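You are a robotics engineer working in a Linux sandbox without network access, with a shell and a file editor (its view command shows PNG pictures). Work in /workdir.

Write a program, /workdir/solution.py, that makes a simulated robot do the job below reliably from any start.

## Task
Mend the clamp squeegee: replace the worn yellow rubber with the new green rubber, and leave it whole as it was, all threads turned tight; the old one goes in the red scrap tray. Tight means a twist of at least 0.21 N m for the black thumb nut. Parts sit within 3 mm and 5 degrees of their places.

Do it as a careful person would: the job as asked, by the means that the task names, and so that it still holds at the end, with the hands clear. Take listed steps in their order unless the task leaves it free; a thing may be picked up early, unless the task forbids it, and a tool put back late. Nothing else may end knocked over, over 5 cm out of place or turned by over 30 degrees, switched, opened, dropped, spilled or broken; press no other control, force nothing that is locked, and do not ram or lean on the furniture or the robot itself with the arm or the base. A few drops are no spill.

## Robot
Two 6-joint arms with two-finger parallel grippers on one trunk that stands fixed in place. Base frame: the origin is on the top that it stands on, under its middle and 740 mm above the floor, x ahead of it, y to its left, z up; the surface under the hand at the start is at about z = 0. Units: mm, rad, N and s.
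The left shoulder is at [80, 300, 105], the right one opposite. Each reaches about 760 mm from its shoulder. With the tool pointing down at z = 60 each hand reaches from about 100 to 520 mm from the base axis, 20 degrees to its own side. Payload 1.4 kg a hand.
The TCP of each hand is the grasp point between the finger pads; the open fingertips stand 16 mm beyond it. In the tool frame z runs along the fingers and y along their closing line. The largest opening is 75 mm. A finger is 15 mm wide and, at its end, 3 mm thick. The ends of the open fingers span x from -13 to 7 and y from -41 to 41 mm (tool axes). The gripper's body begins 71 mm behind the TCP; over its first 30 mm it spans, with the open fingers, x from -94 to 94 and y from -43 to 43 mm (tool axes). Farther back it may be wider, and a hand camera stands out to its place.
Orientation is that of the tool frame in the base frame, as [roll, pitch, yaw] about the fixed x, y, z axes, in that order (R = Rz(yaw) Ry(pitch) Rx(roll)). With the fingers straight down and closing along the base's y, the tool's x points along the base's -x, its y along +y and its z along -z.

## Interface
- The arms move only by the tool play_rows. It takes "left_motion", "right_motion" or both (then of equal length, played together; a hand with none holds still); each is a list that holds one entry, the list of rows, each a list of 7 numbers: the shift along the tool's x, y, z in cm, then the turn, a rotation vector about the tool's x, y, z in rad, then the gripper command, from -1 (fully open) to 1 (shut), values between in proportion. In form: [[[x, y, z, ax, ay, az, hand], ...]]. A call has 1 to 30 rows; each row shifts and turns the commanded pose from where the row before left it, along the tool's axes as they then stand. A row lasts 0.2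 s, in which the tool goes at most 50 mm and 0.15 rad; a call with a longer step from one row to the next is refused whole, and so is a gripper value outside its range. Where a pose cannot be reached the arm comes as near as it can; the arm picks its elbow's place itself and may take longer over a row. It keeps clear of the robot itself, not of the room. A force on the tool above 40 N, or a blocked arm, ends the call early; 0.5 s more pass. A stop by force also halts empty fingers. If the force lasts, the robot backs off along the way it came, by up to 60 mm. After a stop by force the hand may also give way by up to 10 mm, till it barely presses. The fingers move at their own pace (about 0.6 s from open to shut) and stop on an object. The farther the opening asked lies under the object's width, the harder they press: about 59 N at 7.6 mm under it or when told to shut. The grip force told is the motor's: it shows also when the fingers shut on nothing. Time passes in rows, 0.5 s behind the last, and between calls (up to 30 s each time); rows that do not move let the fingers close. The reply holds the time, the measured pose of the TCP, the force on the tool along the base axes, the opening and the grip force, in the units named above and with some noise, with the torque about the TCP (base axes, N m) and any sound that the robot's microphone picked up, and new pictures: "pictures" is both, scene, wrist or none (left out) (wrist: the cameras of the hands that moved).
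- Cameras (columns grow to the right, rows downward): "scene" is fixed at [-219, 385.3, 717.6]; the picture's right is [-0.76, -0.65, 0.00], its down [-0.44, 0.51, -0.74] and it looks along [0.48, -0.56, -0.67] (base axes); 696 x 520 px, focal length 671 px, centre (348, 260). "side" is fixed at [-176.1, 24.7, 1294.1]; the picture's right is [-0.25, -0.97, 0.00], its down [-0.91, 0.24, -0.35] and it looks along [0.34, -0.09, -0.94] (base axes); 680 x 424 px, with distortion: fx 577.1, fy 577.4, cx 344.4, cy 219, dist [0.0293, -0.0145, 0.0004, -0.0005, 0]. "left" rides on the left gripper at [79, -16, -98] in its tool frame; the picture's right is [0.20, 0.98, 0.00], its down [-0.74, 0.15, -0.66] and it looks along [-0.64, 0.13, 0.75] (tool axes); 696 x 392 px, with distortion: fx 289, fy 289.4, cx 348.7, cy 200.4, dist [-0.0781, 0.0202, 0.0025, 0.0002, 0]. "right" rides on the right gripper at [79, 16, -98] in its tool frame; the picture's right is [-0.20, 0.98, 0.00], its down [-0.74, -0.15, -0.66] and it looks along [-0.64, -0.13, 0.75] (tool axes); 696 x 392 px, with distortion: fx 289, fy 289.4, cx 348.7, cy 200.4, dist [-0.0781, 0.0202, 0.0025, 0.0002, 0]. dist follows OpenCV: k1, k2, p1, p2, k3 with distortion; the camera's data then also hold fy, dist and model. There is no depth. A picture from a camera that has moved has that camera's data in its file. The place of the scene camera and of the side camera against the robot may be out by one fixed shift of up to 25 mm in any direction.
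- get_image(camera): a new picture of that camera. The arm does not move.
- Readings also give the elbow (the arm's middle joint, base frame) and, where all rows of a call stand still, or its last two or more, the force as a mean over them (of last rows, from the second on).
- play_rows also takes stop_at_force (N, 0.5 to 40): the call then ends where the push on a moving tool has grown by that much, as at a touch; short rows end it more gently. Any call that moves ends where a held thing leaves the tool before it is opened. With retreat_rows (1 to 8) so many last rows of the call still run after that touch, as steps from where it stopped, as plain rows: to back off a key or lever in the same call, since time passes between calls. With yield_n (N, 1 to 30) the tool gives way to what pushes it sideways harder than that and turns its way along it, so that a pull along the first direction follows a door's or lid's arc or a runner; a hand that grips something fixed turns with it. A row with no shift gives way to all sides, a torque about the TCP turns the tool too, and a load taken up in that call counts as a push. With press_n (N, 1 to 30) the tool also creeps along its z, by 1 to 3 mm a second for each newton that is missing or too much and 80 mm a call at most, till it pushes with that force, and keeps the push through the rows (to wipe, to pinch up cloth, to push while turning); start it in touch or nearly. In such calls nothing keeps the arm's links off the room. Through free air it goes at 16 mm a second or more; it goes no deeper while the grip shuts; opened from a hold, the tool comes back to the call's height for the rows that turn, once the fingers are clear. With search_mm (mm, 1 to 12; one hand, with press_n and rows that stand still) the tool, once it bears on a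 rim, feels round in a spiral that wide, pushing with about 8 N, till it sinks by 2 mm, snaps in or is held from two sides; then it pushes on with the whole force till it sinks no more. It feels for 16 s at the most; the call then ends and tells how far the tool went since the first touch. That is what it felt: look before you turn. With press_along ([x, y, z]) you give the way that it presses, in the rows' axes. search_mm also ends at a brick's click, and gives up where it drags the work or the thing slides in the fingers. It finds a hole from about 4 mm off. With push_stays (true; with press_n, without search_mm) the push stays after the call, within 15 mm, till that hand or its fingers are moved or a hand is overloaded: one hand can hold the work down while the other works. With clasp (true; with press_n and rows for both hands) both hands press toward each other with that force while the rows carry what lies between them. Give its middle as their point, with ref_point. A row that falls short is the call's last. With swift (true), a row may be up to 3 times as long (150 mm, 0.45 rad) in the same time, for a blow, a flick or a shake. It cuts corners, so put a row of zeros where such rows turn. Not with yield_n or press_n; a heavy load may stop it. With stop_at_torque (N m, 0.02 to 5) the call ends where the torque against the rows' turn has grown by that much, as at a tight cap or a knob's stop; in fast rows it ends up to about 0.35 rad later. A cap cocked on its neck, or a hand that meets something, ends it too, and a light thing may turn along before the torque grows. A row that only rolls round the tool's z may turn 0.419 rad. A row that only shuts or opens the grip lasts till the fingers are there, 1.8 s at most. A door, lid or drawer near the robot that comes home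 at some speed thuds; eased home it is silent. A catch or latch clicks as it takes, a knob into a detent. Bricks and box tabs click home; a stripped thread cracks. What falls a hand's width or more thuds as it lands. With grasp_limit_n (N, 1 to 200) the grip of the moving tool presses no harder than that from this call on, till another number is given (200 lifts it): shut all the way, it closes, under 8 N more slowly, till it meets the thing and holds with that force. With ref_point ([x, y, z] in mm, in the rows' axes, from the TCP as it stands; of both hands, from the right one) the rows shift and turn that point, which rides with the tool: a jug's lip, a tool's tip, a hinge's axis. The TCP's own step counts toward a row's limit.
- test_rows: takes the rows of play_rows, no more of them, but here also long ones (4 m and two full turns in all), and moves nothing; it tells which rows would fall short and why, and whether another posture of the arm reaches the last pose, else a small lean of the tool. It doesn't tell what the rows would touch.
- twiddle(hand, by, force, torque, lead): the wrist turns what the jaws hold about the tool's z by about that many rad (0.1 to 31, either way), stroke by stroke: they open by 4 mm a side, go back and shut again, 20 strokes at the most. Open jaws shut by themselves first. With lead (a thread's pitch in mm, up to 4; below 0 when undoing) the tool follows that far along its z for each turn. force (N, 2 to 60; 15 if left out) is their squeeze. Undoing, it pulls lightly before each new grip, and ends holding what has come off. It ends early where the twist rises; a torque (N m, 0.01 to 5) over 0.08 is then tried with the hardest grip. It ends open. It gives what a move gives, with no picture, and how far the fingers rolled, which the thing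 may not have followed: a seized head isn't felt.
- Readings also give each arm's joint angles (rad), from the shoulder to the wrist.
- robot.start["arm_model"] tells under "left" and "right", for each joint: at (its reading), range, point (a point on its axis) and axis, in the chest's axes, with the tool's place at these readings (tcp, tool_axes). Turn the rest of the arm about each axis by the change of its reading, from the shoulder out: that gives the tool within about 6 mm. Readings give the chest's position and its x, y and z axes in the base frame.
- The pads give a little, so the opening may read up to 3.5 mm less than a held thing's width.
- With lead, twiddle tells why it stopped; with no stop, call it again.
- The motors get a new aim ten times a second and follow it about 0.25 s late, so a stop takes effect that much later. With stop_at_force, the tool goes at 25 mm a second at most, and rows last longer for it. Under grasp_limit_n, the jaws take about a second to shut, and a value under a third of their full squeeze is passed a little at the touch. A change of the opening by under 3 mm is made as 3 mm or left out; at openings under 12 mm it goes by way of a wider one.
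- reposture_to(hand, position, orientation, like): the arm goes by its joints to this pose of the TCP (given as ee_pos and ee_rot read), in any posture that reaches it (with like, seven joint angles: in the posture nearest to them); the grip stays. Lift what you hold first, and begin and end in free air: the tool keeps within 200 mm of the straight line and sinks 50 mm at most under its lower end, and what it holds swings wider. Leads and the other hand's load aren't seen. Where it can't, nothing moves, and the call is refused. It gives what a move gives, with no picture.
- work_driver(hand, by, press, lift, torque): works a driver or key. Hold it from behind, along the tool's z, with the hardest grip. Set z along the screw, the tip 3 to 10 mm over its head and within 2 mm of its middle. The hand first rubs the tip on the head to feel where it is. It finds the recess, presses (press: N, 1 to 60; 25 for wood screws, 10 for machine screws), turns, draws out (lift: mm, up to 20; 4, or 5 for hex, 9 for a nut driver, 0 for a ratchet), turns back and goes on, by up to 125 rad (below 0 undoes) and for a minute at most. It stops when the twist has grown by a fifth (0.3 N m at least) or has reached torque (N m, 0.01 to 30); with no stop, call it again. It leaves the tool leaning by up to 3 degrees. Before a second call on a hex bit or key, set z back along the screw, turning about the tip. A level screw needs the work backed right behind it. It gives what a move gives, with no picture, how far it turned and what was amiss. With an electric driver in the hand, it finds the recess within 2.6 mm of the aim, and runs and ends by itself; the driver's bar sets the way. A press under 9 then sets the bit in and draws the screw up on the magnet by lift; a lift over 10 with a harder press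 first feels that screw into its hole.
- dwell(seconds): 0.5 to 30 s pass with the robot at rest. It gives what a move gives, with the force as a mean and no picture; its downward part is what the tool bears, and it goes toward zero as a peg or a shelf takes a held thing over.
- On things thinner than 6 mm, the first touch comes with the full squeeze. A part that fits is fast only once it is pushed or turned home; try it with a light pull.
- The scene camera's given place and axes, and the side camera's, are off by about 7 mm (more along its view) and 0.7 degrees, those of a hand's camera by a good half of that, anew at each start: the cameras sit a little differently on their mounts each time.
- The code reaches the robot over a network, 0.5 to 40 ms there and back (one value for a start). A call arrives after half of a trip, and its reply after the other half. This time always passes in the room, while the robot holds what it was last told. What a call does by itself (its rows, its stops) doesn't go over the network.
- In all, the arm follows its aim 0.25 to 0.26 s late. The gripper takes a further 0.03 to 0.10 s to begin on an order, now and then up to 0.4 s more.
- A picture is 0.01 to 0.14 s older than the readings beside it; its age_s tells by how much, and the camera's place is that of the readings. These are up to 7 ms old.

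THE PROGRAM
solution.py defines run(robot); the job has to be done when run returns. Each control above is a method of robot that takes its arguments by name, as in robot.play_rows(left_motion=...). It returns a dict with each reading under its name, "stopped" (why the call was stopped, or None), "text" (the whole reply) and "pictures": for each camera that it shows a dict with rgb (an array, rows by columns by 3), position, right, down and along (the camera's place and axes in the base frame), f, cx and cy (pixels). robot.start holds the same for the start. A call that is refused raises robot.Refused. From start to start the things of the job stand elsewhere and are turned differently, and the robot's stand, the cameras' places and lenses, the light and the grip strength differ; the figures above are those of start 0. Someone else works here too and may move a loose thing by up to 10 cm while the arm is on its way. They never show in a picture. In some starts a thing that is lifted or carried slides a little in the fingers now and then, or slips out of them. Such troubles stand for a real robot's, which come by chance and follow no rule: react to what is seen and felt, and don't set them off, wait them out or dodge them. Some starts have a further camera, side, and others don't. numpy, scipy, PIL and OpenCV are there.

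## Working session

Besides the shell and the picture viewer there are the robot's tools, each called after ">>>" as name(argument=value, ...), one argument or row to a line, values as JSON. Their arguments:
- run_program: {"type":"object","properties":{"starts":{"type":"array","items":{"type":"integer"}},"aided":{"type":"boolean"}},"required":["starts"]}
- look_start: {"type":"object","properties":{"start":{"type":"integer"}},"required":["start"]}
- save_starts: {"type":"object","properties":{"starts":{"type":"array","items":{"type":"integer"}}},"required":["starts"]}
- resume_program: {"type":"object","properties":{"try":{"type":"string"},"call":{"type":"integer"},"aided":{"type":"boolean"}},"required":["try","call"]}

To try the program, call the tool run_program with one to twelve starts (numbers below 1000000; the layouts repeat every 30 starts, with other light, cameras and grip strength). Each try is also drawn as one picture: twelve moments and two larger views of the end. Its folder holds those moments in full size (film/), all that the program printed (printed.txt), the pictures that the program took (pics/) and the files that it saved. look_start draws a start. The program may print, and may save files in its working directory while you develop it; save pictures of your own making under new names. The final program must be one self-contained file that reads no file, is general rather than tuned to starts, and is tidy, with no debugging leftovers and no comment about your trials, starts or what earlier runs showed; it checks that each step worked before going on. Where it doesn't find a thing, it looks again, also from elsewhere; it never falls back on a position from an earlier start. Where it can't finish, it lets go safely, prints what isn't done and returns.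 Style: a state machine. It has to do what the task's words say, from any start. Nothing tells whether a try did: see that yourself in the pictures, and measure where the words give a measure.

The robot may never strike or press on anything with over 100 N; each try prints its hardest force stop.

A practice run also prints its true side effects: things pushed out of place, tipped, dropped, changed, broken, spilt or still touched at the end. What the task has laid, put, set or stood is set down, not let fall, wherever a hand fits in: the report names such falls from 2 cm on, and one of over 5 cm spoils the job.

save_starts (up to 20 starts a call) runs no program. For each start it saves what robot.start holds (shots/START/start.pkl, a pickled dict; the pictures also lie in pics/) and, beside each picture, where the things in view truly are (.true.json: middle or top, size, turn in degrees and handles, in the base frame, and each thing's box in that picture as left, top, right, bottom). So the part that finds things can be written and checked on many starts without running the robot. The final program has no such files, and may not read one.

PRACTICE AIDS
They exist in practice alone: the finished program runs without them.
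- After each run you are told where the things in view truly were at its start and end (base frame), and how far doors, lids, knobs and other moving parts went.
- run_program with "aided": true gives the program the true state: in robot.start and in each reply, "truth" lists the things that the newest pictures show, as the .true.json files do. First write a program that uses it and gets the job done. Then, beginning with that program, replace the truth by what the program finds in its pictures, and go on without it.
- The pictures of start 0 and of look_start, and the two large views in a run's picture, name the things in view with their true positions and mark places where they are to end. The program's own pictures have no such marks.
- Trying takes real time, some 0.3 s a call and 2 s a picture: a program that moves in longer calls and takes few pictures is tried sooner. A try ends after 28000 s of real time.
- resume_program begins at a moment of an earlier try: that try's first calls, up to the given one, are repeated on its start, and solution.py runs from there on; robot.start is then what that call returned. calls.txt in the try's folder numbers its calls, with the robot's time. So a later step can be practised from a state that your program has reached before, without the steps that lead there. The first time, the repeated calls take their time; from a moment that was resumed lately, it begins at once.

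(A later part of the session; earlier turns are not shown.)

>>> run_program(
  starts=[137,138,139,150,154,155,156,157],
  aided=true,
)

```text
start 137: the program ran to its end; ended at 1443 s after 770 calls; force stops 0; side effects: none; picture: runs/038_start137/film.png
truly, at the start (base frame, mm): new green rubber middle [292.0, 199.0, 22.0], turned -2.0 degrees; clamp bar middle [298.0, -127.0, 32.0], turned -92.0 degrees; black thumb nut middle [301.0, -67.0, 46.0], turned -92.0 degrees; black thumb nut middle [296.0, -187.0, 46.0], turned -92.0 degrees; worn yellow rubber middle [288.0, -126.0, 21.0], turned -92.0 degrees; red scrap tray top [267.0, -396.0, 13.0], turned -2.0 degrees; red scrap tray middle [267.0, -396.0, 20.0], turned -2.0 degrees; squeegee handle middle [336.0, -128.0, 28.0], turned -92.0 degrees; squeegee leaflet middle [545.0, -116.0, 133.0], turned -94.0 degrees; squeegee board middle [278.0, -126.0, 9.0], turned -92.0 degrees
truly, at the end (base frame, mm): new green rubber middle [289.0, -126.0, 21.0], turned -93.0 degrees; clamp bar middle [299.0, -126.0, 32.0], turned -93.0 degrees; black thumb nut middle [301.0, -67.0, 46.0], turned -11.0 degrees; black thumb nut middle [295.0, -187.0, 46.0], turned 161.0 degrees; worn yellow rubber middle [266.0, -397.0, 18.0], turned 177.0 degrees; red scrap tray top [267.0, -396.0, 13.0], turned -2.0 degrees; red scrap tray middle [267.0, -396.0, 20.0], turned -2.0 degrees; squeegee handle middle [336.0, -129.0, 28.0], turned -93.0 degrees; squeegee leaflet middle [545.0, -116.0, 133.0], turned -94.0 degrees; squeegee board middle [278.0, -126.0, 9.0], turned -92.0 degrees
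c67 The DROP n0 (33.9 17.8 68.5 | -0.7 -0.3 38.1) ['blac(-0 59 46 y0 t0)', 'blac(33 79 31 y176 t90)']
c67 Setback (take off the right nut): the held thing left the tool
c196 The DROP bar (32.8 16.7 66.5 | -0.4 -0.3 90.4) ['clam(31 20 23 y0 t0)']
c196 Setback (lift off the clamp bar): the held thing left the tool
c218 Setback (lift off the clamp bar): the clamp bar is hemmed in
c238 Setback (lift off the clamp bar): the clamp bar is hemmed in
c261 Setback (lift off the clamp bar): the clamp bar had to be pushed out of the groove
c391 The DROP bar (36.8 -0.9 62.2 | 1.1 0.2 89.6) ['clam(28 3 31 y0 t90)']
c391 Setback (put the clamp bar back): the held thing left the tool
c421 Setback (put the clamp bar back): the clamp bar had to be pushed out of the groove
c497 The DROP n0 (27.4 -39.0 67.7 | -0.1 -0.5 29.1) ['blac(-70 14 17 y14 t0)', 'blac(32 -31 31 y206 t90)']
c497 Setback (start the right nut): the held thing left the tool
c523 Setback (start the right nut): the right nut is hemmed in
c551 Setback (start the right nut): the right nut had to be pushed out of the groove
c578 Setback (start the right nut): the right nut is not where it was
c693 The left nut is tight at 0.35 N m.
c755 The right nut is tight at 0.35 N m.
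c770 The squeegee is mended.
c770 END DONE {'UNDO_RIGHT_NUT': 1, 'REMOVE_BAR': 4, 'FIT_BAR': 2, 'START_RIGHT_NUT': 4}

start 138: the program ran to its end; ended at 1478 s after 845 calls; force stops 0; side effects: none; picture: runs/038_start138/film.png
truly, at the start (base frame, mm): new green rubber middle [295.0, 196.0, 22.0], turned 0.0 degrees; clamp bar middle [315.0, -129.0, 32.0], turned -90.0 degrees; black thumb nut middle [315.0, -69.0, 46.0], turned -90.0 degrees; black thumb nut middle [315.0, -189.0, 46.0], turned -90.0 degrees; worn yellow rubber middle [305.0, -129.0, 21.0], turned -90.0 degrees; red scrap tray top [296.0, -399.0, 13.0], turned 0.0 degrees; red scrap tray middle [296.0, -399.0, 20.0], turned 0.0 degrees; squeegee handle middle [353.0, -129.0, 28.0], turned -90.0 degrees; squeegee board middle [295.0, -129.0, 9.0], turned -90.0 degrees; squeegee leaflet middle [571.0, -79.0, 133.0], turned -92.0 degrees
truly, at the end (base frame, mm): new green rubber middle [304.0, -127.0, 21.0], turned -90.0 degrees; clamp bar middle [315.0, -127.0, 32.0], turned -90.0 degrees; black thumb nut middle [316.0, -68.0, 46.0], turned -131.0 degrees; black thumb nut middle [315.0, -187.0, 46.0], turned 108.0 degrees; worn yellow rubber middle [296.0, -399.0, 18.0], turned 180.0 degrees; red scrap tray top [296.0, -399.0, 13.0], turned 0.0 degrees; red scrap tray middle [296.0, -399.0, 20.0], turned 0.0 degrees; squeegee handle middle [353.0, -128.0, 28.0], turned -91.0 degrees; squeegee board middle [295.0, -129.0, 9.0], turned -90.0 degrees; squeegee leaflet middle [571.0, -79.0, 133.0], turned -92.0 degrees
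c160 The DROP bar (36.9 -10.5 75.8 | 0.4 -0.6 90.1) ['clam(31 -3 23 y0 t0)']
c160 Setback (lift off the clamp bar): the held thing left the tool
c181 Setback (lift off the clamp bar): the clamp bar is hemmed in
c199 Setback (lift off the clamp bar): the clamp bar is hemmed in
c220 Setback (lift off the clamp bar): the clamp bar had to be pushed out of the groove
c345 The DROP bar (34.4 -4.5 65.1 | 0.3 1.1 89.6) ['clam(30 1 23 y1 t0)']
c345 Setback (put the clamp bar back): the held thing left the tool
c378 Setback (put the clamp bar back): the clamp bar had to be pushed out of the groove
c457 The DROP n0 (33.9 36.3 67.7 | 0.4 0.0 35.3) ['blac(-69 14 17 y20 t0)', 'blac(33 37 31 y-15 t90)']
c457 Setback (start the right nut): the held thing left the tool
c505 Setback (start the right nut): the right nut is the other way up
c604 The DROP n1 (41.5 18.7 67.0 | -0.3 -0.7 32.3) ['blac(29 24 31 y3 t90)', 'blac(-1 -61 51 y37 t0)']
c604 Setback (start the left nut): the held thing left the tool
c630 Setback (start the left nut): the left nut is not where it was
c657 Setback (start the left nut): the left nut is not where it was
c765 The left nut is tight at 0.37 N m.
c830 The right nut is tight at 0.37 N m.
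c845 The squeegee is mended.
c845 END DONE {'REMOVE_BAR': 4, 'FIT_BAR': 2, 'START_RIGHT_NUT': 2, 'START_LEFT_NUT': 3}

start 139: the program ran to its end; ended at 1638 s after 825 calls; force stops 0; side effects: none; picture: runs/038_start139/film.png
truly, at the start (base frame, mm): new green rubber middle [322.0, 203.0, 22.0], turned -4.0 degrees; clamp bar middle [322.0, -123.0, 32.0], turned -94.0 degrees; black thumb nut middle [325.0, -63.0, 46.0], turned -94.0 degrees; black thumb nut middle [318.0, -183.0, 46.0], turned -94.0 degrees; worn yellow rubber middle [312.0, -122.0, 21.0], turned -94.0 degrees; red scrap tray top [285.0, -391.0, 13.0], turned -4.0 degrees; red scrap tray middle [285.0, -391.0, 20.0], turned -4.0 degrees; squeegee handle middle [359.0, -125.0, 28.0], turned -94.0 degrees; squeegee leaflet middle [574.0, -160.0, 133.0], turned -95.0 degrees; squeegee board middle [302.0, -121.0, 9.0], turned -94.0 degrees
truly, at the end (base frame, mm): new green rubber middle [311.0, -121.0, 21.0], turned -94.0 degrees; clamp bar middle [322.0, -121.0, 32.0], turned -94.0 degrees; black thumb nut middle [326.0, -62.0, 46.0], turned -14.0 degrees; black thumb nut middle [317.0, -182.0, 46.0], turned -17.0 degrees; worn yellow rubber middle [284.0, -391.0, 18.0], turned 176.0 degrees; red scrap tray top [285.0, -391.0, 13.0], turned -4.0 degrees; red scrap tray middle [285.0, -391.0, 20.0], turned -4.0 degrees; squeegee handle middle [359.0, -125.0, 28.0], turned -94.0 degrees; squeegee leaflet middle [574.0, -160.0, 133.0], turned -95.0 degrees; squeegee board middle [302.0, -122.0, 9.0], turned -94.0 degrees
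c136 The DROP n1 (33.8 -63.2 68.1 | -0.2 -0.6 24.4) ['blac(26 -65 32 y3 t118)', 'blac(-70 -48 17 y31 t0)']
c136 Setback (take off the left nut): the held thing left the tool
c162 Setback (take off the left nut): the left nut is hemmed in
c185 Setback (take off the left nut): the left nut is not where it was
c207 Setback (take off the left nut): the left nut had to be pushed out of the groove
c235 The DROP bar (32.1 15.8 65.9 | -0.2 -0.8 91.2) ['clam(31 21 23 y0 t0)']
c235 Setback (lift off the clamp bar): the held thing left the tool
c257 Setback (lift off the clamp bar): the clamp bar is hemmed in
c277 Setback (lift off the clamp bar): the clamp bar is hemmed in
c299 Setback (lift off the clamp bar): the clamp bar had to be pushed out of the groove
c376 Setback (put the new rubber on the studs): the left arm stopped in row 11 (left hand): the held thing left the tool; the commanded pose is now the measured one
c453 The DROP bar (34.1 4.7 74.8 | 0.1 1.3 90.5) ['clam(28 9 23 y1 t0)']
c453 Setback (put the clamp bar back): the held thing left the tool
c488 Setback (put the clamp bar back): the clamp bar had to be pushed out of the groove
c536 The DROP n0 (30.1 3.8 67.2 | 0.1 -0.3 34.7) ['blac(19 -197 23 y-4 t90)', 'blac(32 6 25 y31 t0)']
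c536 Setback (start the right nut): the held thing left the tool
c566 Setback (start the right nut): the right nut had to be pushed out of the groove
c617 Setback (start the left nut): the left nut is not where it was
c629 The DROP n1 (28.6 64.0 69.8 | -0.8 0.1 42.5) ['blac(31 67 25 y-76 t0)', 'blac(-1 -61 51 y273 t0)']
c749 The left nut is tight at 0.43 N m.
c810 The right nut is tight at 0.39 N m.
c825 The squeegee is mended.
c825 END DONE {'UNDO_LEFT_NUT': 4, 'REMOVE_BAR': 4, 'FIT_NEW': 1, 'FIT_BAR': 2, 'START_RIGHT_NUT': 2, 'START_LEFT_NUT': 1}

start 150: the program ran to its end; ended at 1708 s after 774 calls; force stops 0; side effects: none; picture: runs/038_start150/film.png
truly, at the start (base frame, mm): new green rubber middle [296.0, 210.0, 22.0], turned -2.0 degrees; clamp bar middle [306.0, -115.0, 32.0], turned -92.0 degrees; black thumb nut middle [308.0, -55.0, 46.0], turned -92.0 degrees; black thumb nut middle [304.0, -175.0, 46.0], turned -92.0 degrees; worn yellow rubber middle [296.0, -115.0, 21.0], turned -92.0 degrees; red scrap tray top [277.0, -384.0, 13.0], turned -2.0 degrees; red scrap tray middle [277.0, -384.0, 20.0], turned -2.0 degrees; squeegee handle middle [343.0, -116.0, 28.0], turned -92.0 degrees; squeegee board middle [286.0, -115.0, 9.0], turned -92.0 degrees; squeegee leaflet middle [543.0, -64.0, 133.0], turned -91.0 degrees
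truly, at the end (base frame, mm): new green rubber middle [296.0, -114.0, 21.0], turned -93.0 degrees; clamp bar middle [306.0, -115.0, 32.0], turned 87.0 degrees; black thumb nut middle [308.0, -55.0, 46.0], turned -146.0 degrees; black thumb nut middle [303.0, -174.0, 46.0], turned 125.0 degrees; worn yellow rubber middle [276.0, -385.0, 18.0], turned 178.0 degrees; red scrap tray top [277.0, -385.0, 13.0], turned -2.0 degrees; red scrap tray middle [277.0, -385.0, 20.0], turned -2.0 degrees; squeegee handle middle [343.0, -116.0, 28.0], turned -92.0 degrees; squeegee board middle [286.0, -115.0, 9.0], turned -92.0 degrees; squeegee leaflet middle [543.0, -64.0, 133.0], turned -91.0 degrees
c69 The DROP n0 (31.8 36.8 83.3 | -1.1 0.1 40.7) ['blac(-1 59 46 y0 t0)', 'blac(35 40 31 y-6 t90)']
c69 Setback (take off the right nut): the held thing left the tool
c94 Setback (take off the right nut): the right nut is not where it was
c109 Setback (take off the right nut): the right nut is not where it was
c187 The DROP n1 (34.7 -37.2 66.6 | -0.5 0.1 29.5) ['blac(26 -33 32 y-2 t120)', 'blac(-73 -38 17 y171 t0)']
c187 Setback (take off the left nut): the held thing left the tool
c218 The DROP bar (26.4 -23.2 73.9 | -0.1 -0.1 89.1) ['clam(41 -16 31 y0 t90)']
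c218 Setback (lift off the clamp bar): the held thing left the tool
c240 Setback (lift off the clamp bar): the clamp bar had to be pushed out of the groove
c348 Setback (put the new rubber on the studs): the new rubber does not reach its seat
c369 Setback (put the new rubber on the studs): the left nut is not where it was
c400 The DROP n1 (39.2 -67.9 81.2 | -0.6 0.9 23.3) ['blac(29 -69 25 y174 t0)', 'blac(-73 -38 17 y171 t0)']
c400 Setback (put the new rubber on the studs): the held thing left the tool
c473 The DROP bar (27.3 -18.9 72.1 | 0.3 -0.2 92.0) ['clam(31 -13 23 y180 t0)']
c473 Setback (put the clamp bar back): the held thing left the tool
c499 Setback (put the clamp bar back): the clamp bar had to be pushed out of the groove
c602 The DROP n1 (30.4 -53.7 90.4 | 0.1 -0.5 26.4) ['blac(28 -52 26 y193 t12)', 'blac(-1 -61 51 y64 t0)']
c602 Setback (start the left nut): the held thing left the tool
c696 The left nut is tight at 0.39 N m.
c759 The right nut is tight at 0.40 N m.
c774 The squeegee is mended.
c774 END DONE {'UNDO_RIGHT_NUT': 3, 'UNDO_LEFT_NUT': 1, 'REMOVE_BAR': 2, 'FIT_NEW': 3, 'FIT_BAR': 2, 'START_LEFT_NUT': 1}

start 154: the program ran to its end; ended at 1298 s after 693 calls; force stops 0; side effects: none; picture: runs/038_start154/film.png
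truly, at the start (base frame, mm): new green rubber middle [326.0, 153.0, 22.0], turned 0.0 degrees; clamp bar middle [345.0, -173.0, 32.0], turned -90.0 degrees; black thumb nut middle [345.0, -113.0, 46.0], turned -90.0 degrees; black thumb nut middle [344.0, -233.0, 46.0], turned -90.0 degrees; worn yellow rubber middle [335.0, -173.0, 21.0], turned -90.0 degrees; red scrap tray top [324.0, -442.0, 13.0], turned 0.0 degrees; squeegee handle middle [382.0, -173.0, 28.0], turned -90.0 degrees; squeegee board middle [325.0, -172.0, 9.0], turned -90.0 degrees; red scrap tray middle [324.0, -442.0, 20.0], turned 0.0 degrees; squeegee leaflet middle [599.0, -234.0, 133.0], turned -88.0 degrees
truly, at the end (base frame, mm): new green rubber middle [335.0, -172.0, 21.0], turned -90.0 degrees; clamp bar middle [345.0, -172.0, 32.0], turned -91.0 degrees; black thumb nut middle [346.0, -112.0, 46.0], turned 48.0 degrees; black thumb nut middle [344.0, -232.0, 46.0], turned 1.0 degrees; worn yellow rubber middle [323.0, -444.0, 18.0], turned 180.0 degrees; red scrap tray top [324.0, -443.0, 13.0], turned 0.0 degrees; squeegee handle middle [382.0, -173.0, 28.0], turned -91.0 degrees; squeegee board middle [325.0, -173.0, 9.0], turned -90.0 degrees; red scrap tray middle [324.0, -443.0, 20.0], turned 0.0 degrees; squeegee leaflet middle [599.0, -234.0, 133.0], turned -88.0 degrees
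c70 The DROP n0 (26.2 -61.1 68.2 | -1.0 -0.1 13.0) ['blac(-1 60 46 y0 t0)', 'blac(31 -62 25 y21 t0)']
c70 Setback (take off the right nut): the held thing left the tool
c163 The DROP n1 (30.1 61.6 67.1 | -1.1 -0.3 31.7) ['blac(31 66 25 y12 t0)', 'blac(-71 -43 17 y41 t0)']
c163 Setback (take off the left nut): the held thing left the tool
c208 Setback (lift off the clamp bar): the right arm stopped in row 12 (right hand): the held thing left the tool; the commanded pose is now the measured one
c338 The DROP bar (37.3 9.9 62.8 | -0.1 0.0 89.5) ['clam(33 16 32 y-1 t128)']
c338 Setback (put the clamp bar back): the held thing left the tool
c370 Setback (put the clamp bar back): the clamp bar is not where it was
c485 The DROP n1 (34.2 -22.2 68.6 | -0.1 -0.5 17.5) ['blac(33 -33 31 y-1 t90)', 'blac(-1 -61 51 y-67 t0)']
c485 Setback (start the left nut): the held thing left the tool
c614 The left nut is tight at 0.36 N m.
c675 The right nut is tight at 0.36 N m.
c693 The squeegee is mended.
c693 END DONE {'UNDO_RIGHT_NUT': 1, 'UNDO_LEFT_NUT': 1, 'REMOVE_BAR': 1, 'FIT_BAR': 2, 'START_LEFT_NUT': 1}

start 155: the program ran to its end; ended at 1410 s after 688 calls; force stops 0; side effects: none; picture: runs/038_start155/film.png
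truly, at the start (base frame, mm): new green rubber middle [277.0, 157.0, 22.0], turned 3.0 degrees; clamp bar middle [312.0, -167.0, 32.0], turned -87.0 degrees; black thumb nut middle [310.0, -107.0, 46.0], turned -87.0 degrees; black thumb nut middle [315.0, -227.0, 46.0], turned -87.0 degrees; worn yellow rubber middle [302.0, -167.0, 21.0], turned -87.0 degrees; red scrap tray top [305.0, -437.0, 13.0], turned 3.0 degrees; squeegee handle middle [350.0, -165.0, 28.0], turned -87.0 degrees; red scrap tray middle [305.0, -437.0, 20.0], turned 3.0 degrees; squeegee board middle [292.0, -168.0, 9.0], turned -87.0 degrees; squeegee leaflet middle [554.0, -144.0, 133.0], turned -87.0 degrees
truly, at the end (base frame, mm): new green rubber middle [302.0, -168.0, 21.0], turned -88.0 degrees; clamp bar middle [313.0, -167.0, 32.0], turned -88.0 degrees; black thumb nut middle [310.0, -107.0, 46.0], turned -17.0 degrees; black thumb nut middle [315.0, -227.0, 46.0], turned -16.0 degrees; worn yellow rubber middle [303.0, -437.0, 18.0], turned -177.0 degrees; red scrap tray top [305.0, -438.0, 13.0], turned 3.0 degrees; squeegee handle middle [350.0, -166.0, 28.0], turned -88.0 degrees; red scrap tray middle [305.0, -438.0, 20.0], turned 3.0 degrees; squeegee board middle [292.0, -168.0, 9.0], turned -87.0 degrees; squeegee leaflet middle [554.0, -144.0, 133.0], turned -87.0 degrees
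c68 The DROP n0 (37.0 14.5 68.2 | -1.0 -0.2 25.8) ['blac(0 59 46 y-1 t0)', 'blac(27 53 31 y193 t90)']
c68 Setback (take off the right nut): the held thing left the tool
c182 Setback (lay the worn rubber in the scrap tray): the worn rubber is hemmed in
c201 Setback (lay the worn rubber in the scrap tray): the worn rubber is hemmed in
c302 The DROP n0 (31.6 16.2 78.7 | 0.1 -0.5 25.9) ['blac(-71 16 17 y15 t0)', 'blac(34 -24 31 y212 t90)']
c302 Setback (put the clamp bar back): the held thing left the tool
c320 Setback (put the clamp bar back): the right nut is hemmed in
c335 Setback (put the clamp bar back): the right nut is hemmed in
c353 Setback (put the clamp bar back): the right nut had to be pushed out of the groove
c380 The DROP bar (29.5 -16.9 73.3 | 0.2 0.8 90.7) ['clam(30 -12 27 y0 t19)']
c380 Setback (put the clamp bar back): the held thing left the tool
c403 Setback (put the clamp bar back): the handle is not where it was
c431 Setback (put the clamp bar back): the clamp bar had to be pushed out of the groove
c608 The left nut is tight at 0.35 N m.
c673 The right nut is tight at 0.44 N m.
c688 The squeegee is mended.
c688 END DONE {'UNDO_RIGHT_NUT': 1, 'SCRAP_OLD': 2, 'FIT_BAR': 7}

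start 156: the program ran to its end; ended at 1499 s after 848 calls; force stops 0; side effects: none; picture: runs/038_start156/film.png
truly, at the start (base frame, mm): new green rubber middle [329.0, 148.0, 22.0], turned -7.0 degrees; clamp bar middle [311.0, -177.0, 32.0], turned -97.0 degrees; black thumb nut middle [318.0, -118.0, 46.0], turned -97.0 degrees; black thumb nut middle [304.0, -237.0, 46.0], turned -97.0 degrees; worn yellow rubber middle [301.0, -176.0, 21.0], turned -97.0 degrees; red scrap tray top [259.0, -443.0, 13.0], turned -7.0 degrees; squeegee handle middle [348.0, -182.0, 28.0], turned -97.0 degrees; squeegee leaflet middle [557.0, -212.0, 133.0], turned -93.0 degrees; squeegee board middle [291.0, -175.0, 9.0], turned -97.0 degrees; red scrap tray middle [259.0, -443.0, 20.0], turned -7.0 degrees
truly, at the end (base frame, mm): new green rubber middle [301.0, -176.0, 21.0], turned -98.0 degrees; clamp bar middle [311.0, -177.0, 32.0], turned -97.0 degrees; black thumb nut middle [318.0, -117.0, 46.0], turned 22.0 degrees; black thumb nut middle [303.0, -236.0, 46.0], turned -124.0 degrees; worn yellow rubber middle [259.0, -444.0, 18.0], turned 173.0 degrees; red scrap tray top [259.0, -443.0, 13.0], turned -7.0 degrees; squeegee handle middle [348.0, -181.0, 28.0], turned -97.0 degrees; squeegee leaflet middle [557.0, -212.0, 133.0], turned -93.0 degrees; squeegee board middle [291.0, -175.0, 9.0], turned -97.0 degrees; red scrap tray middle [259.0, -443.0, 20.0], turned -7.0 degrees
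c70 The DROP n0 (33.6 -60.2 68.0 | -0.8 -0.0 19.4) ['blac(-1 58 46 y0 t0)', 'blac(34 -57 31 y-18 t90)']
c70 Setback (take off the right nut): the held thing left the tool
c187 The DROP bar (34.4 2.4 66.0 | 0.5 -0.5 89.7) ['clam(31 7 23 y0 t0)']
c187 Setback (lift off the clamp bar): the held thing left the tool
c208 Setback (lift off the clamp bar): the clamp bar is hemmed in
c226 Setback (lift off the clamp bar): the clamp bar is hemmed in
c247 Setback (lift off the clamp bar): the clamp bar had to be pushed out of the groove
c374 The DROP bar (34.6 -8.4 75.5 | 0.7 -0.3 90.0) ['clam(32 -3 23 y1 t0)']
c374 Setback (put the clamp bar back): the held thing left the tool
c408 Setback (put the clamp bar back): the clamp bar had to be pushed out of the groove
c489 The DROP n0 (35.2 -14.8 66.1 | 0.1 -0.3 26.8) ['blac(-70 14 17 y16 t0)', 'blac(32 -18 31 y176 t90)']
c489 Setback (start the right nut): the held thing left the tool
c518 Setback (start the right nut): the right nut had to be pushed out of the groove
c549 Setback (start the right nut): the right arm fell short of its aim
c675 The DROP n1 (29.9 58.6 75.0 | 0.5 -0.2 38.4) ['blac(32 60 25 y11 t0)', 'blac(-1 -62 51 y182 t0)']
c675 Setback (start the left nut): the held thing left the tool
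c769 The left nut is tight at 0.39 N m.
c833 The right nut is tight at 0.35 N m.
c848 The squeegee is mended.
c848 END DONE {'UNDO_RIGHT_NUT': 1, 'REMOVE_BAR': 4, 'FIT_BAR': 2, 'START_RIGHT_NUT': 3, 'START_LEFT_NUT': 1}

start 157: the program ran to its end; ended at 1155 s after 677 calls; force stops 0; side effects: none; picture: runs/038_start157/film.png
truly, at the start (base frame, mm): new green rubber middle [310.0, 125.0, 22.0], turned -6.0 degrees; clamp bar middle [296.0, -200.0, 32.0], turned -96.0 degrees; black thumb nut middle [302.0, -140.0, 46.0], turned -96.0 degrees; black thumb nut middle [289.0, -260.0, 46.0], turned -96.0 degrees; worn yellow rubber middle [286.0, -199.0, 21.0], turned -96.0 degrees; red scrap tray top [248.0, -467.0, 13.0], turned -6.0 degrees; squeegee handle middle [333.0, -204.0, 28.0], turned -96.0 degrees; squeegee leaflet middle [549.0, -228.0, 133.0], turned -94.0 degrees; squeegee board middle [276.0, -198.0, 9.0], turned -96.0 degrees; red scrap tray middle [248.0, -467.0, 20.0], turned -6.0 degrees
truly, at the end (base frame, mm): new green rubber middle [287.0, -199.0, 21.0], turned -96.0 degrees; clamp bar middle [296.0, -200.0, 32.0], turned -97.0 degrees; black thumb nut middle [303.0, -140.0, 46.0], turned -16.0 degrees; black thumb nut middle [289.0, -259.0, 46.0], turned 27.0 degrees; worn yellow rubber middle [246.0, -467.0, 18.0], turned 174.0 degrees; red scrap tray top [248.0, -467.0, 13.0], turned -6.0 degrees; squeegee handle middle [333.0, -204.0, 28.0], turned -97.0 degrees; squeegee leaflet middle [549.0, -228.0, 133.0], turned -94.0 degrees; squeegee board middle [276.0, -198.0, 9.0], turned -96.0 degrees; red scrap tray middle [248.0, -467.0, 20.0], turned -6.0 degrees
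c162 The DROP bar (35.8 9.3 64.1 | 0.1 -0.2 89.5) ['clam(32 14 23 y0 t0)']
c162 Setback (lift off the clamp bar): the held thing left the tool
c183 Setback (lift off the clamp bar): the clamp bar is hemmed in
c201 Setback (lift off the clamp bar): the clamp bar is hemmed in
c218 Setback (lift off the clamp bar): the handle is not where it was
c238 Setback (lift off the clamp bar): the clamp bar had to be pushed out of the groove
c365 The DROP bar (37.5 -2.3 75.4 | 0.2 -0.3 91.1) ['clam(32 1 32 y1 t53)']
c365 Setback (put the clamp bar back): the held thing left the tool
c402 Setback (put the clamp bar back): the clamp bar had to be pushed out of the groove
c482 The DROP n0 (29.2 -32.1 66.5 | 0.2 -0.1 21.3) ['blac(-70 15 17 y23 t0)', 'blac(30 -31 25 y45 t0)']
c482 Setback (start the right nut): the held thing left the tool
c602 The left nut is tight at 0.37 N m.
c662 The right nut is tight at 0.47 N m.
c677 The squeegee is mended.
c677 END DONE {'REMOVE_BAR': 5, 'FIT_BAR': 2, 'START_RIGHT_NUT': 1}
```

```bash
cd /workdir && ls dev/src && cat dev/src/[a-z]_*.py > solution.py && python3 -c "import ast;ast.parse(open('solution.py').read())" && wc -l solution.py && sed -n 1,400p solution.py
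```

```text
a_geom.py
b_vision.py
c_things.py
d_arm.py
e_scene.py
f_handling.py
g_job.py
1969 solution.py
"""Mend the clamp squeegee: swap its worn yellow rubber for the new green one.

All places are kept in the board's frame: the origin lies on the table top, under the middle
between the two studs; x points to the handle's grip, y along the studs, z up (mm, rad).
The hand cameras tie the arms to that frame by fitting the parts' outlines to their pictures.
"""
from collections import namedtuple
from contextlib import suppress
from enum import Enum
from itertools import islice, product

import cv2
import numpy as np
from scipy import ndimage
from scipy.linalg import block_diag
from scipy.spatial import ConvexHull
from scipy.spatial.transform import Rotation

DEG = np.pi / 180


class Setback(Exception):
    """A step did not work out; `thing` is what has to be looked for before it is tried again."""

    def __init__(self, trouble, thing=None):
        super().__init__(f'the {thing.name} {trouble}' if thing else trouble)
        self.thing = thing


# ---------------------------------------------------------------- rigid transforms

def rigid(position, rotation):
    pose = np.eye(4)
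    pose[:3, :3], pose[:3, 3] = rotation, position
    return pose


def from_twist(twist):
    return rigid(twist[:3], cv2.Rodrigues(np.array(twist[3:], float))[0])


def to_twist(pose):
    return np.r_[pose[:3, 3], Rotation.from_matrix(pose[:3, :3]).as_rotvec()]


def at(x=0.0, y=0.0, z=0.0, yaw=0.0):
    return from_twist([x, y, z, 0, 0, yaw])


def leaned(angle):
    """A turn that tips the z axis toward x."""
    return from_twist([0, 0, 0, 0, angle, 0])


def inv(pose):
    return rigid(-pose[:3, :3].T @ pose[:3, 3], pose[:3, :3].T)


def adjoint(pose):
    """The matrix that turns a twist in the pose's own axes into one in the outer axes."""
    rotation = pose[:3, :3]
    return np.block([[rotation, np.cross(pose[:3, 3], rotation.T).T], [np.zeros((3, 3)), rotation]])


def spread(pose, xy, z, tilt, yaw):
    """A covariance of a pose, from deviations along the outer axes in mm and degrees."""
    axes = np.kron(np.eye(2), pose[:3, :3])
    return axes.T @ np.diag(np.square([xy, xy, z, tilt * DEG, tilt * DEG, yaw * DEG]) + 1e-10) @ axes


def apply(pose, points):
    return np.asarray(points) @ pose[:3, :3].T + pose[:3, 3]


def grid(area, z, step):
    xs, ys = np.meshgrid(np.arange(*area[:2], step), np.arange(*area[2:], step))
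    return np.dstack([xs, ys, np.full_like(xs, z)])


def yaw_of(pose):
    return np.arctan2(pose[1, 0] - pose[0, 1], pose[0, 0] + pose[1, 1])


def tilt_of(pose):
    return np.arccos(np.clip(pose[2, 2], -1, 1))


def slant_of(pose):
    """0 where its z axis is upright or level, 1 half way between."""
    return abs(np.sin(2 * tilt_of(pose)))


def tipped(pose):
    """How far its z axis is tipped toward x; upside down counts as tipped that way."""
    return wrap(np.arctan2(pose[0, 2], pose[2, 2]) - 1) + 1


def raised(pose, height):
    """The pose, lifted to that height if it is lower."""
    return at(z=max(0.0, height - pose[2, 3])) @ pose


def wrap(angle):
    return (angle + np.pi) % (2 * np.pi) - np.pi


def norm(vectors):
    return np.linalg.norm(vectors, axis=-1)


def unit(vectors):
    return vectors / norm(vectors)[..., None]


def count_near(pose, others):
    """How many of the other poses are all but the same as this one."""
    return sum(norm(to_twist(inv(other) @ pose) * [1, 1, 1, 40, 40, 40]) < 6 for other in others)


DOWN = np.diag([-1.0, 1.0, -1.0, 1.0])   # the tool pointing down, its camera looking along +x


# ---------------------------------------------------------------- pictures

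def ramp(value, zero, one):
    return np.clip((value - zero) / (one - zero), 0, 1)


def chroma(rgb):
    return norm(np.log((rgb + 4) / (rgb[..., 1:2] + 4)))


def looks_like(rgb, material):
    """How well colours match a material (0 to 1); '~name' stands for anything else."""
    if material[0] == '~':
        return 1 - looks_like(rgb, material[1:])
    green = rgb[..., 1] + 4
    r, b, light = np.log((rgb[..., 0] + 4) / green), np.log((rgb[..., 2] + 4) / green), green / 160
    ruddy = r + 0.45 * b
    if material == 'wood':
        return (ramp(r, .02, .08) * ramp(ruddy, .14, .07) * ramp(b, -.12, -.2)
                * ramp(b, -.8, -.62) * ramp(light, .35, .55))
    if material == 'mat':
        return ramp(r, .02, -.06) * ramp(r, -.45, -.3)
    if material == 'green':
        return ramp(r, -.18, -.3) * ramp(r + b, -.42, -.56)
    if material == 'red':
        return ramp(r, .5, .7) * ramp(b, -.6, -.45)
    if material == 'yellow':
        return ramp(b, -.48, -.62) * ramp(r, .42, .32) * ramp(r, 0, .1) * ramp(light, .35, .5)
    if material == 'brown':
        return ramp(ruddy, .04, .1) * ramp(r, .7, .55) * ramp(light, .85, .65)
    if material == 'black':
        return ramp(light, .62, .42) * ramp(ruddy, .12, .06) * ramp(r, -.2, -.1)
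    if material == 'metal':
        return ramp(b, -.24, -.12) * ramp(abs(r - .02), .16, .09) * ramp(light, .3, .45)
    if material == 'greyish':
        return ramp(b, -.34, -.24) * ramp(r, -.14, -.04) * ramp(r, .32, .22)
    if material == 'dark':   # black, or grey where it shines
        return np.maximum(looks_like(rgb, 'black'), looks_like(rgb, 'metal') * ramp(light, .95, .75))
    return np.ones_like(green)


class View:
    """One picture with its lens; `hidden` marks the pixels that the fingers cover.

    `gain` evens out the camera's brightness and colour cast, but leaves what is overexposed untinted.
    """

    def __init__(self, picture, gain=np.ones(3)):
        self.rgb = picture['rgb'].astype(np.float32)
        self.rgb *= gain + (gain[1] - gain) * ramp(self.rgb, 235, 255)
        self.size = np.array(self.rgb.shape[1::-1])
        self.focal = np.array([picture['f'], picture.get('fy', picture['f'])])
        self.centre = np.array([picture['cx'], picture['cy']])
        self.dist = picture.get('dist', np.zeros(5))
        axes = np.array([picture['right'], picture['down'], picture['along']]).T
        self.told_pose = rigid(picture['position'], Rotation.from_matrix(axes).as_matrix())
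        self.hidden = np.zeros(self.rgb.shape[:2], np.uint8)

    def project(self, points):
        """Pixels of points given in the camera's axes."""
        xy = np.clip(points[..., :2] / np.maximum(points[..., 2:], 1e-3), -2, 2)
        x, y = xy[..., 0], xy[..., 1]
        k1, k2, p1, p2, k3 = self.dist
        r2 = x * x + y * y
        radial = 1 + r2 * (k1 + r2 * (k2 + r2 * k3))
        bent = [x * radial + 2 * p1 * x * y + p2 * (r2 + 2 * x * x),
                y * radial + 2 * p2 * x * y + p1 * (r2 + 2 * y * y)]
        return np.stack(bent, axis=-1) * self.focal + self.centre

    def colours(self, pixels):
        return cv2.remap(self.rgb, pixels.astype(np.float32), None, cv2.INTER_LINEAR,
                         borderMode=cv2.BORDER_REPLICATE)

    def sees(self, pixels):
        return cv2.remap(self.hidden, pixels.astype(np.float32), None, cv2.INTER_NEAREST,
                         borderMode=cv2.BORDER_CONSTANT, borderValue=255) == 0

    def hide_beyond(self, camera, area):
        """Hide whatever does not show against that area of the table."""
        points = apply(inv(camera), grid(area, 0, 3.0))
        columns, rows = self.project(points[points[..., 2] > 20]).T
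        shown = np.histogram2d(rows, columns, [np.arange(size + 1) for size in self.size[::-1]])[0]
        self.hidden[~ndimage.maximum_filter(shown > 0, 9)] = 255

    def find_edges(self, pixels, normals, inner, outer, window):
        """Offset along each normal to the best edge from `inner` to `outer`, its quality and its contrast."""
        steps = np.arange(-window - 3, window + 3.01, 0.5)
        line = pixels[:, None] + steps[None, :, None] * normals[:, None]
        across = (normals[:, ::-1] * [-1, 1])[:, None]
        profile = sum(self.colours(line + shift * across) for shift in (-1.2, 0, 1.2)) / 3
        seen = self.sees(line)
        smooth = ndimage.uniform_filter1d(profile, 3, axis=1)
        inside, outside = smooth[:, 2:-10], smooth[:, 10:-2]
        change = (outside - inside) / (norm(outside - inside)[..., None] + 1e-6)
        slope = 2 * ndimage.gaussian_filter1d(profile, 1.4, axis=1, order=1)
        before, here, after = [(slope[:, 6 + k:len(steps) - 6 + k] * change).sum(2) for k in (-1, 0, 1)]
        if outer == 'lighter':
            beyond = ramp(outside[..., 1] / (inside[..., 1] + 1), 1.08, 1.25)
        else:
            beyond = looks_like(outside, outer)
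        within = looks_like(inside, inner)
        if inner in ('yellow', 'green', 'red'):   # paled by a sheen, they still outdo the tint of what lies beyond
            tint = (inside + 4) / (outside + 4)
            within = np.maximum(within, 0.6 * looks_like(inside * tint / tint[..., 1:2], inner))
        elif (inner, outer) == ('metal', 'any'):   # tinted by what it mirrors, it is still greyer than that
            within = np.maximum(within, 0.6 * ramp(chroma(inside), 0.42, 0.3) * ramp(chroma(outside) - chroma(inside), 0, 0.06))
        quality = (within * beyond
                   * ramp(here / ramp(inside.max(2), -60, 100), 1.5, 6) * (here >= before) * (here > after)
                   * (seen[:, 2:-10] & seen[:, 6:-6] & seen[:, 10:-2]))
        offsets = steps[6:-6]
        contrast = quality * np.sqrt(np.maximum(here, 0))
        best = np.arange(len(pixels)), np.argmax(contrast * (1 - 0.4 * (offsets / window) ** 2), axis=1)
        fine = 0.25 * (after - before)[best] / np.maximum((2 * here - before - after)[best], 1e-6)
        return offsets[best[1]] + np.clip(fine, -0.25, 0.25), quality[best], contrast[best]


class Shape:
    """A convex solid or flat face whose outline shows as an edge from `inner` to `outer`.

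    A face shows only on the side from which its corners run anticlockwise; a hole not from a low angle.
    """

    def __init__(self, vertices, inner=None, outer='any', noise=0.5, kind='side', hollow=False):
        self.vertices = np.array(vertices, float)
        self.inner, self.outer, self.noise, self.kind = inner, outer, noise, kind
        self.middle = self.vertices.mean(axis=0)
        self.flat = np.linalg.matrix_rank(self.vertices - self.middle, 1e-6) < 3
        self.hollow, self.solid = hollow, not (self.flat or hollow)
        if self.flat:
            order = np.arange(len(self.vertices))
            self.edges = np.c_[order, np.roll(order, -1)]
            self.normal = unit(np.cross(*np.diff(self.vertices[:3], axis=0)))
            return
        hull = ConvexHull(self.vertices)
        self.planes = hull.equations
        self.walls = np.unique(self.planes.round(6), axis=0)
        creases = [(np.delete(corners, k), (face, other))
                   for face, corners in enumerate(hull.simplices)
                   for k, other in enumerate(hull.neighbors[face])
                   if other > face and abs(self.planes[face] - self.planes[other]).max() > 1e-6]
        self.edges, self.faces = map(np.array, zip(*creases))

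    def outline(self, view, pose):
        """Points on the outline as seen with `pose` in the camera, their pixels and normals."""
        eye = inv(pose)[:, 3]
        if self.flat:
            facing = self.normal @ unit(eye[:3] - self.middle) > 0.35 * (self.kind == 'hole')
            edges = self.edges if facing else self.edges[:0]
        else:
            facing = self.planes @ eye > 0
            edges = self.edges[facing[self.faces[:, 0]] != facing[self.faces[:, 1]]]
        first, last = self.vertices[edges[:, 0]], self.vertices[edges[:, 1]]
        counts = np.ceil(norm(last - first) / 0.7).astype(int)
        edge = np.repeat(np.arange(len(edges)), counts)
        rank = np.arange(len(edge)) - (np.cumsum(counts) - counts)[edge] + 0.5
        step = (last - first)[edge] / counts[edge, None]
        points = first[edge] + rank[:, None] * step
        pixels = view.project(apply(pose, points))
        along = view.project(apply(pose, points + step)) - pixels
        in_picture = (apply(pose, points)[:, 2] > 20) & ((pixels > 3) & (pixels < view.size - 4)).all(1)
        length = norm(along) * in_picture
        spacing = np.clip(length.sum() / 24, 1, 4)
        keep = np.diff(np.cumsum(length) // spacing, prepend=0) > 0
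        points, pixels = points[keep], pixels[keep]
        normals = along[keep, ::-1] * [-1, 1] / length[keep, None]
        outward = pixels - view.project(apply(pose, points + 0.01 * (self.middle - points)))
        return points, pixels, normals * np.sign((normals * outward).sum(1))[:, None]

    def covers(self, eye, points, margin):
        """Which of the points this solid, grown by `margin`, hides from the eye."""
        height = self.walls[:, :3] @ eye + self.walls[:, 3] - margin
        rate = (points - eye) @ self.walls[:, :3].T
        cut = -height / np.where(abs(rate) < 1e-9, 1e-9, rate)
        enter, leave = np.where(rate < 0, cut, 0).max(1), np.where(rate >= 0, cut, 9).min(1)
        return (enter < leave) & (enter < 1)


def box(x0, x1, y0, y1, z0, z1, radius=0.0):
    corners = np.array([(x, y, z) for x in (x0 + radius, x1 - radius)
                        for y in (y0 + radius, y1 - radius) for z in (z0 + radius, z1 - radius)])
    if not radius:
        return corners
    angles = np.linspace(0, np.pi / 2, 5)
    octant = np.unique(np.round([(np.cos(e) * np.cos(a), np.cos(e) * np.sin(a), np.sin(e))
                                 for e in angles for a in angles], 9), axis=0)
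    return np.vstack([c + radius * octant * np.sign(c - corners.mean(0)) for c in corners])


def rectangle(x0, x1, y0, y1, z):
    return [(x0, y0, z), (x1, y0, z), (x1, y1, z), (x0, y1, z)]


def circle(x, y, z, radius):
    angles = np.arange(24) * np.pi / 12
    return np.c_[x + radius * np.cos(angles), y + radius * np.sin(angles), np.full(24, z)]


def cylinder(x, y, z0, z1, radius):
    return np.vstack([circle(x, y, z0, radius), circle(x, y, z1, radius)])


# ---------------------------------------------------------------- the things of the job

BOARD_TOP, PLATE_TOP, RUBBER_TOP, BAR_TOP, STUD_TOP = 9.0, 17.0, 26.0, 38.0, 46.0
BOARD_SIZE, BARE_BOARD = (-160, 120, -370, 370), (-150, -45, -140, 290)
BOARD_COLOUR = np.array([203, 169, 119])
TRAY_FLOOR = 4.0
STUDS = (-60.0, 60.0)
GROOVE = 32.0            # the middle of the gap between the rubber and the handle's grip
HARDEST = 200            # as a limit on the squeeze: none
LEANS = (-0.83, 0.56)    # how far the hand can lean over the board, toward its camera and away from it
ENOUGH_POINTS = 24       # of an outline, to judge it by
FAIR, GOOD, SURE = 0.36, 0.7, 0.85   # shares of an outline that a picture bears out


def over_board(points, margin):
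    low, high = np.reshape(BOARD_SIZE, (2, 2)).T
    return ((points[:, :2] > low + margin) & (points[:, :2] < high - margin)).all(1)


def shares(kinds, fitting):
    """For each kind of outline that shows, the share of its points that fit."""
    return {kind: fitting[kinds == kind].mean() for kind in set(kinds) if np.sum(kinds == kind) >= 8}


class Thing:
    """A rigid thing: its shapes, and its `marks` (a material and a face each) to find it by from afar."""
    middle, postures = at(), [at()]   # the postures are the ways it may be turned under a mark

    def __init__(self, name, pose, marks, shapes):
        self.name, self.pose, self.marks, self.shapes = name, pose, marks, shapes
        self.corners = np.vstack([shape.vertices for shape in shapes])
        self.holder = None   # while an arm holds it, `pose` is given in that arm's tool frame
        self.match = 0.0     # how well the last picture bore out its outline, from 0 to 1
        self.lost = False    # whether it was missed where it should have shown
        self.alarms = []     # poses at which it was not seen well enough
        self.doubt = self.spread(1, 0, 0, 0.4)

    @property
    def seen(self):
        return self.match > FAIR

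    def place(self):
        return self.holder.tool() @ self.pose if self.holder else self.pose

    def bottom(self):
        return apply(self.place(), self.corners)[:, 2].min()

    def resting(self, posture, x, y, floor):
        """Its pose when turned so, with its middle over that place on a floor of that height."""
        foot = np.r_[(posture @ self.middle)[:2, 3], apply(posture, self.corners)[:, 2].min()]
        return at(*[x, y, floor] - foot) @ posture

    def leeway(self, posture):
        """By how much it may differ from a guess in that posture: along the board, up, in tilt and in yaw."""
        return 6, 1, 0.3, 3

    def face_up(self, pose):
        """Of the poses in which it looks the same as in this one, the most upright."""
        return pose

    def spread(self, *deviations):
        return spread(self.place(), *deviations)

    def unsettle(self, *deviations):
        self.doubt = self.doubt + self.spread(*deviations)

    def distance(self, points):
        """How far each set of points stays from it; below zero, one is inside it or beneath it."""
        place = self.place()
        solids = [shape.walls[shape.walls[:, :3] @ place[2, :3] > -0.9] for shape in self.shapes if shape.solid]
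        return np.min([(apply(inv(place), points) @ walls[:, :3].T + walls[:, 3]).max(-1).min(-1) for walls in solids], 0)

    def showing(self, eye, up):
        """The shapes whose outlines may show, given the eye and the way up in its own axes."""
        return [shape for shape in self.shapes if shape.inner]

    def judge(self, points, kinds, fitting):
```

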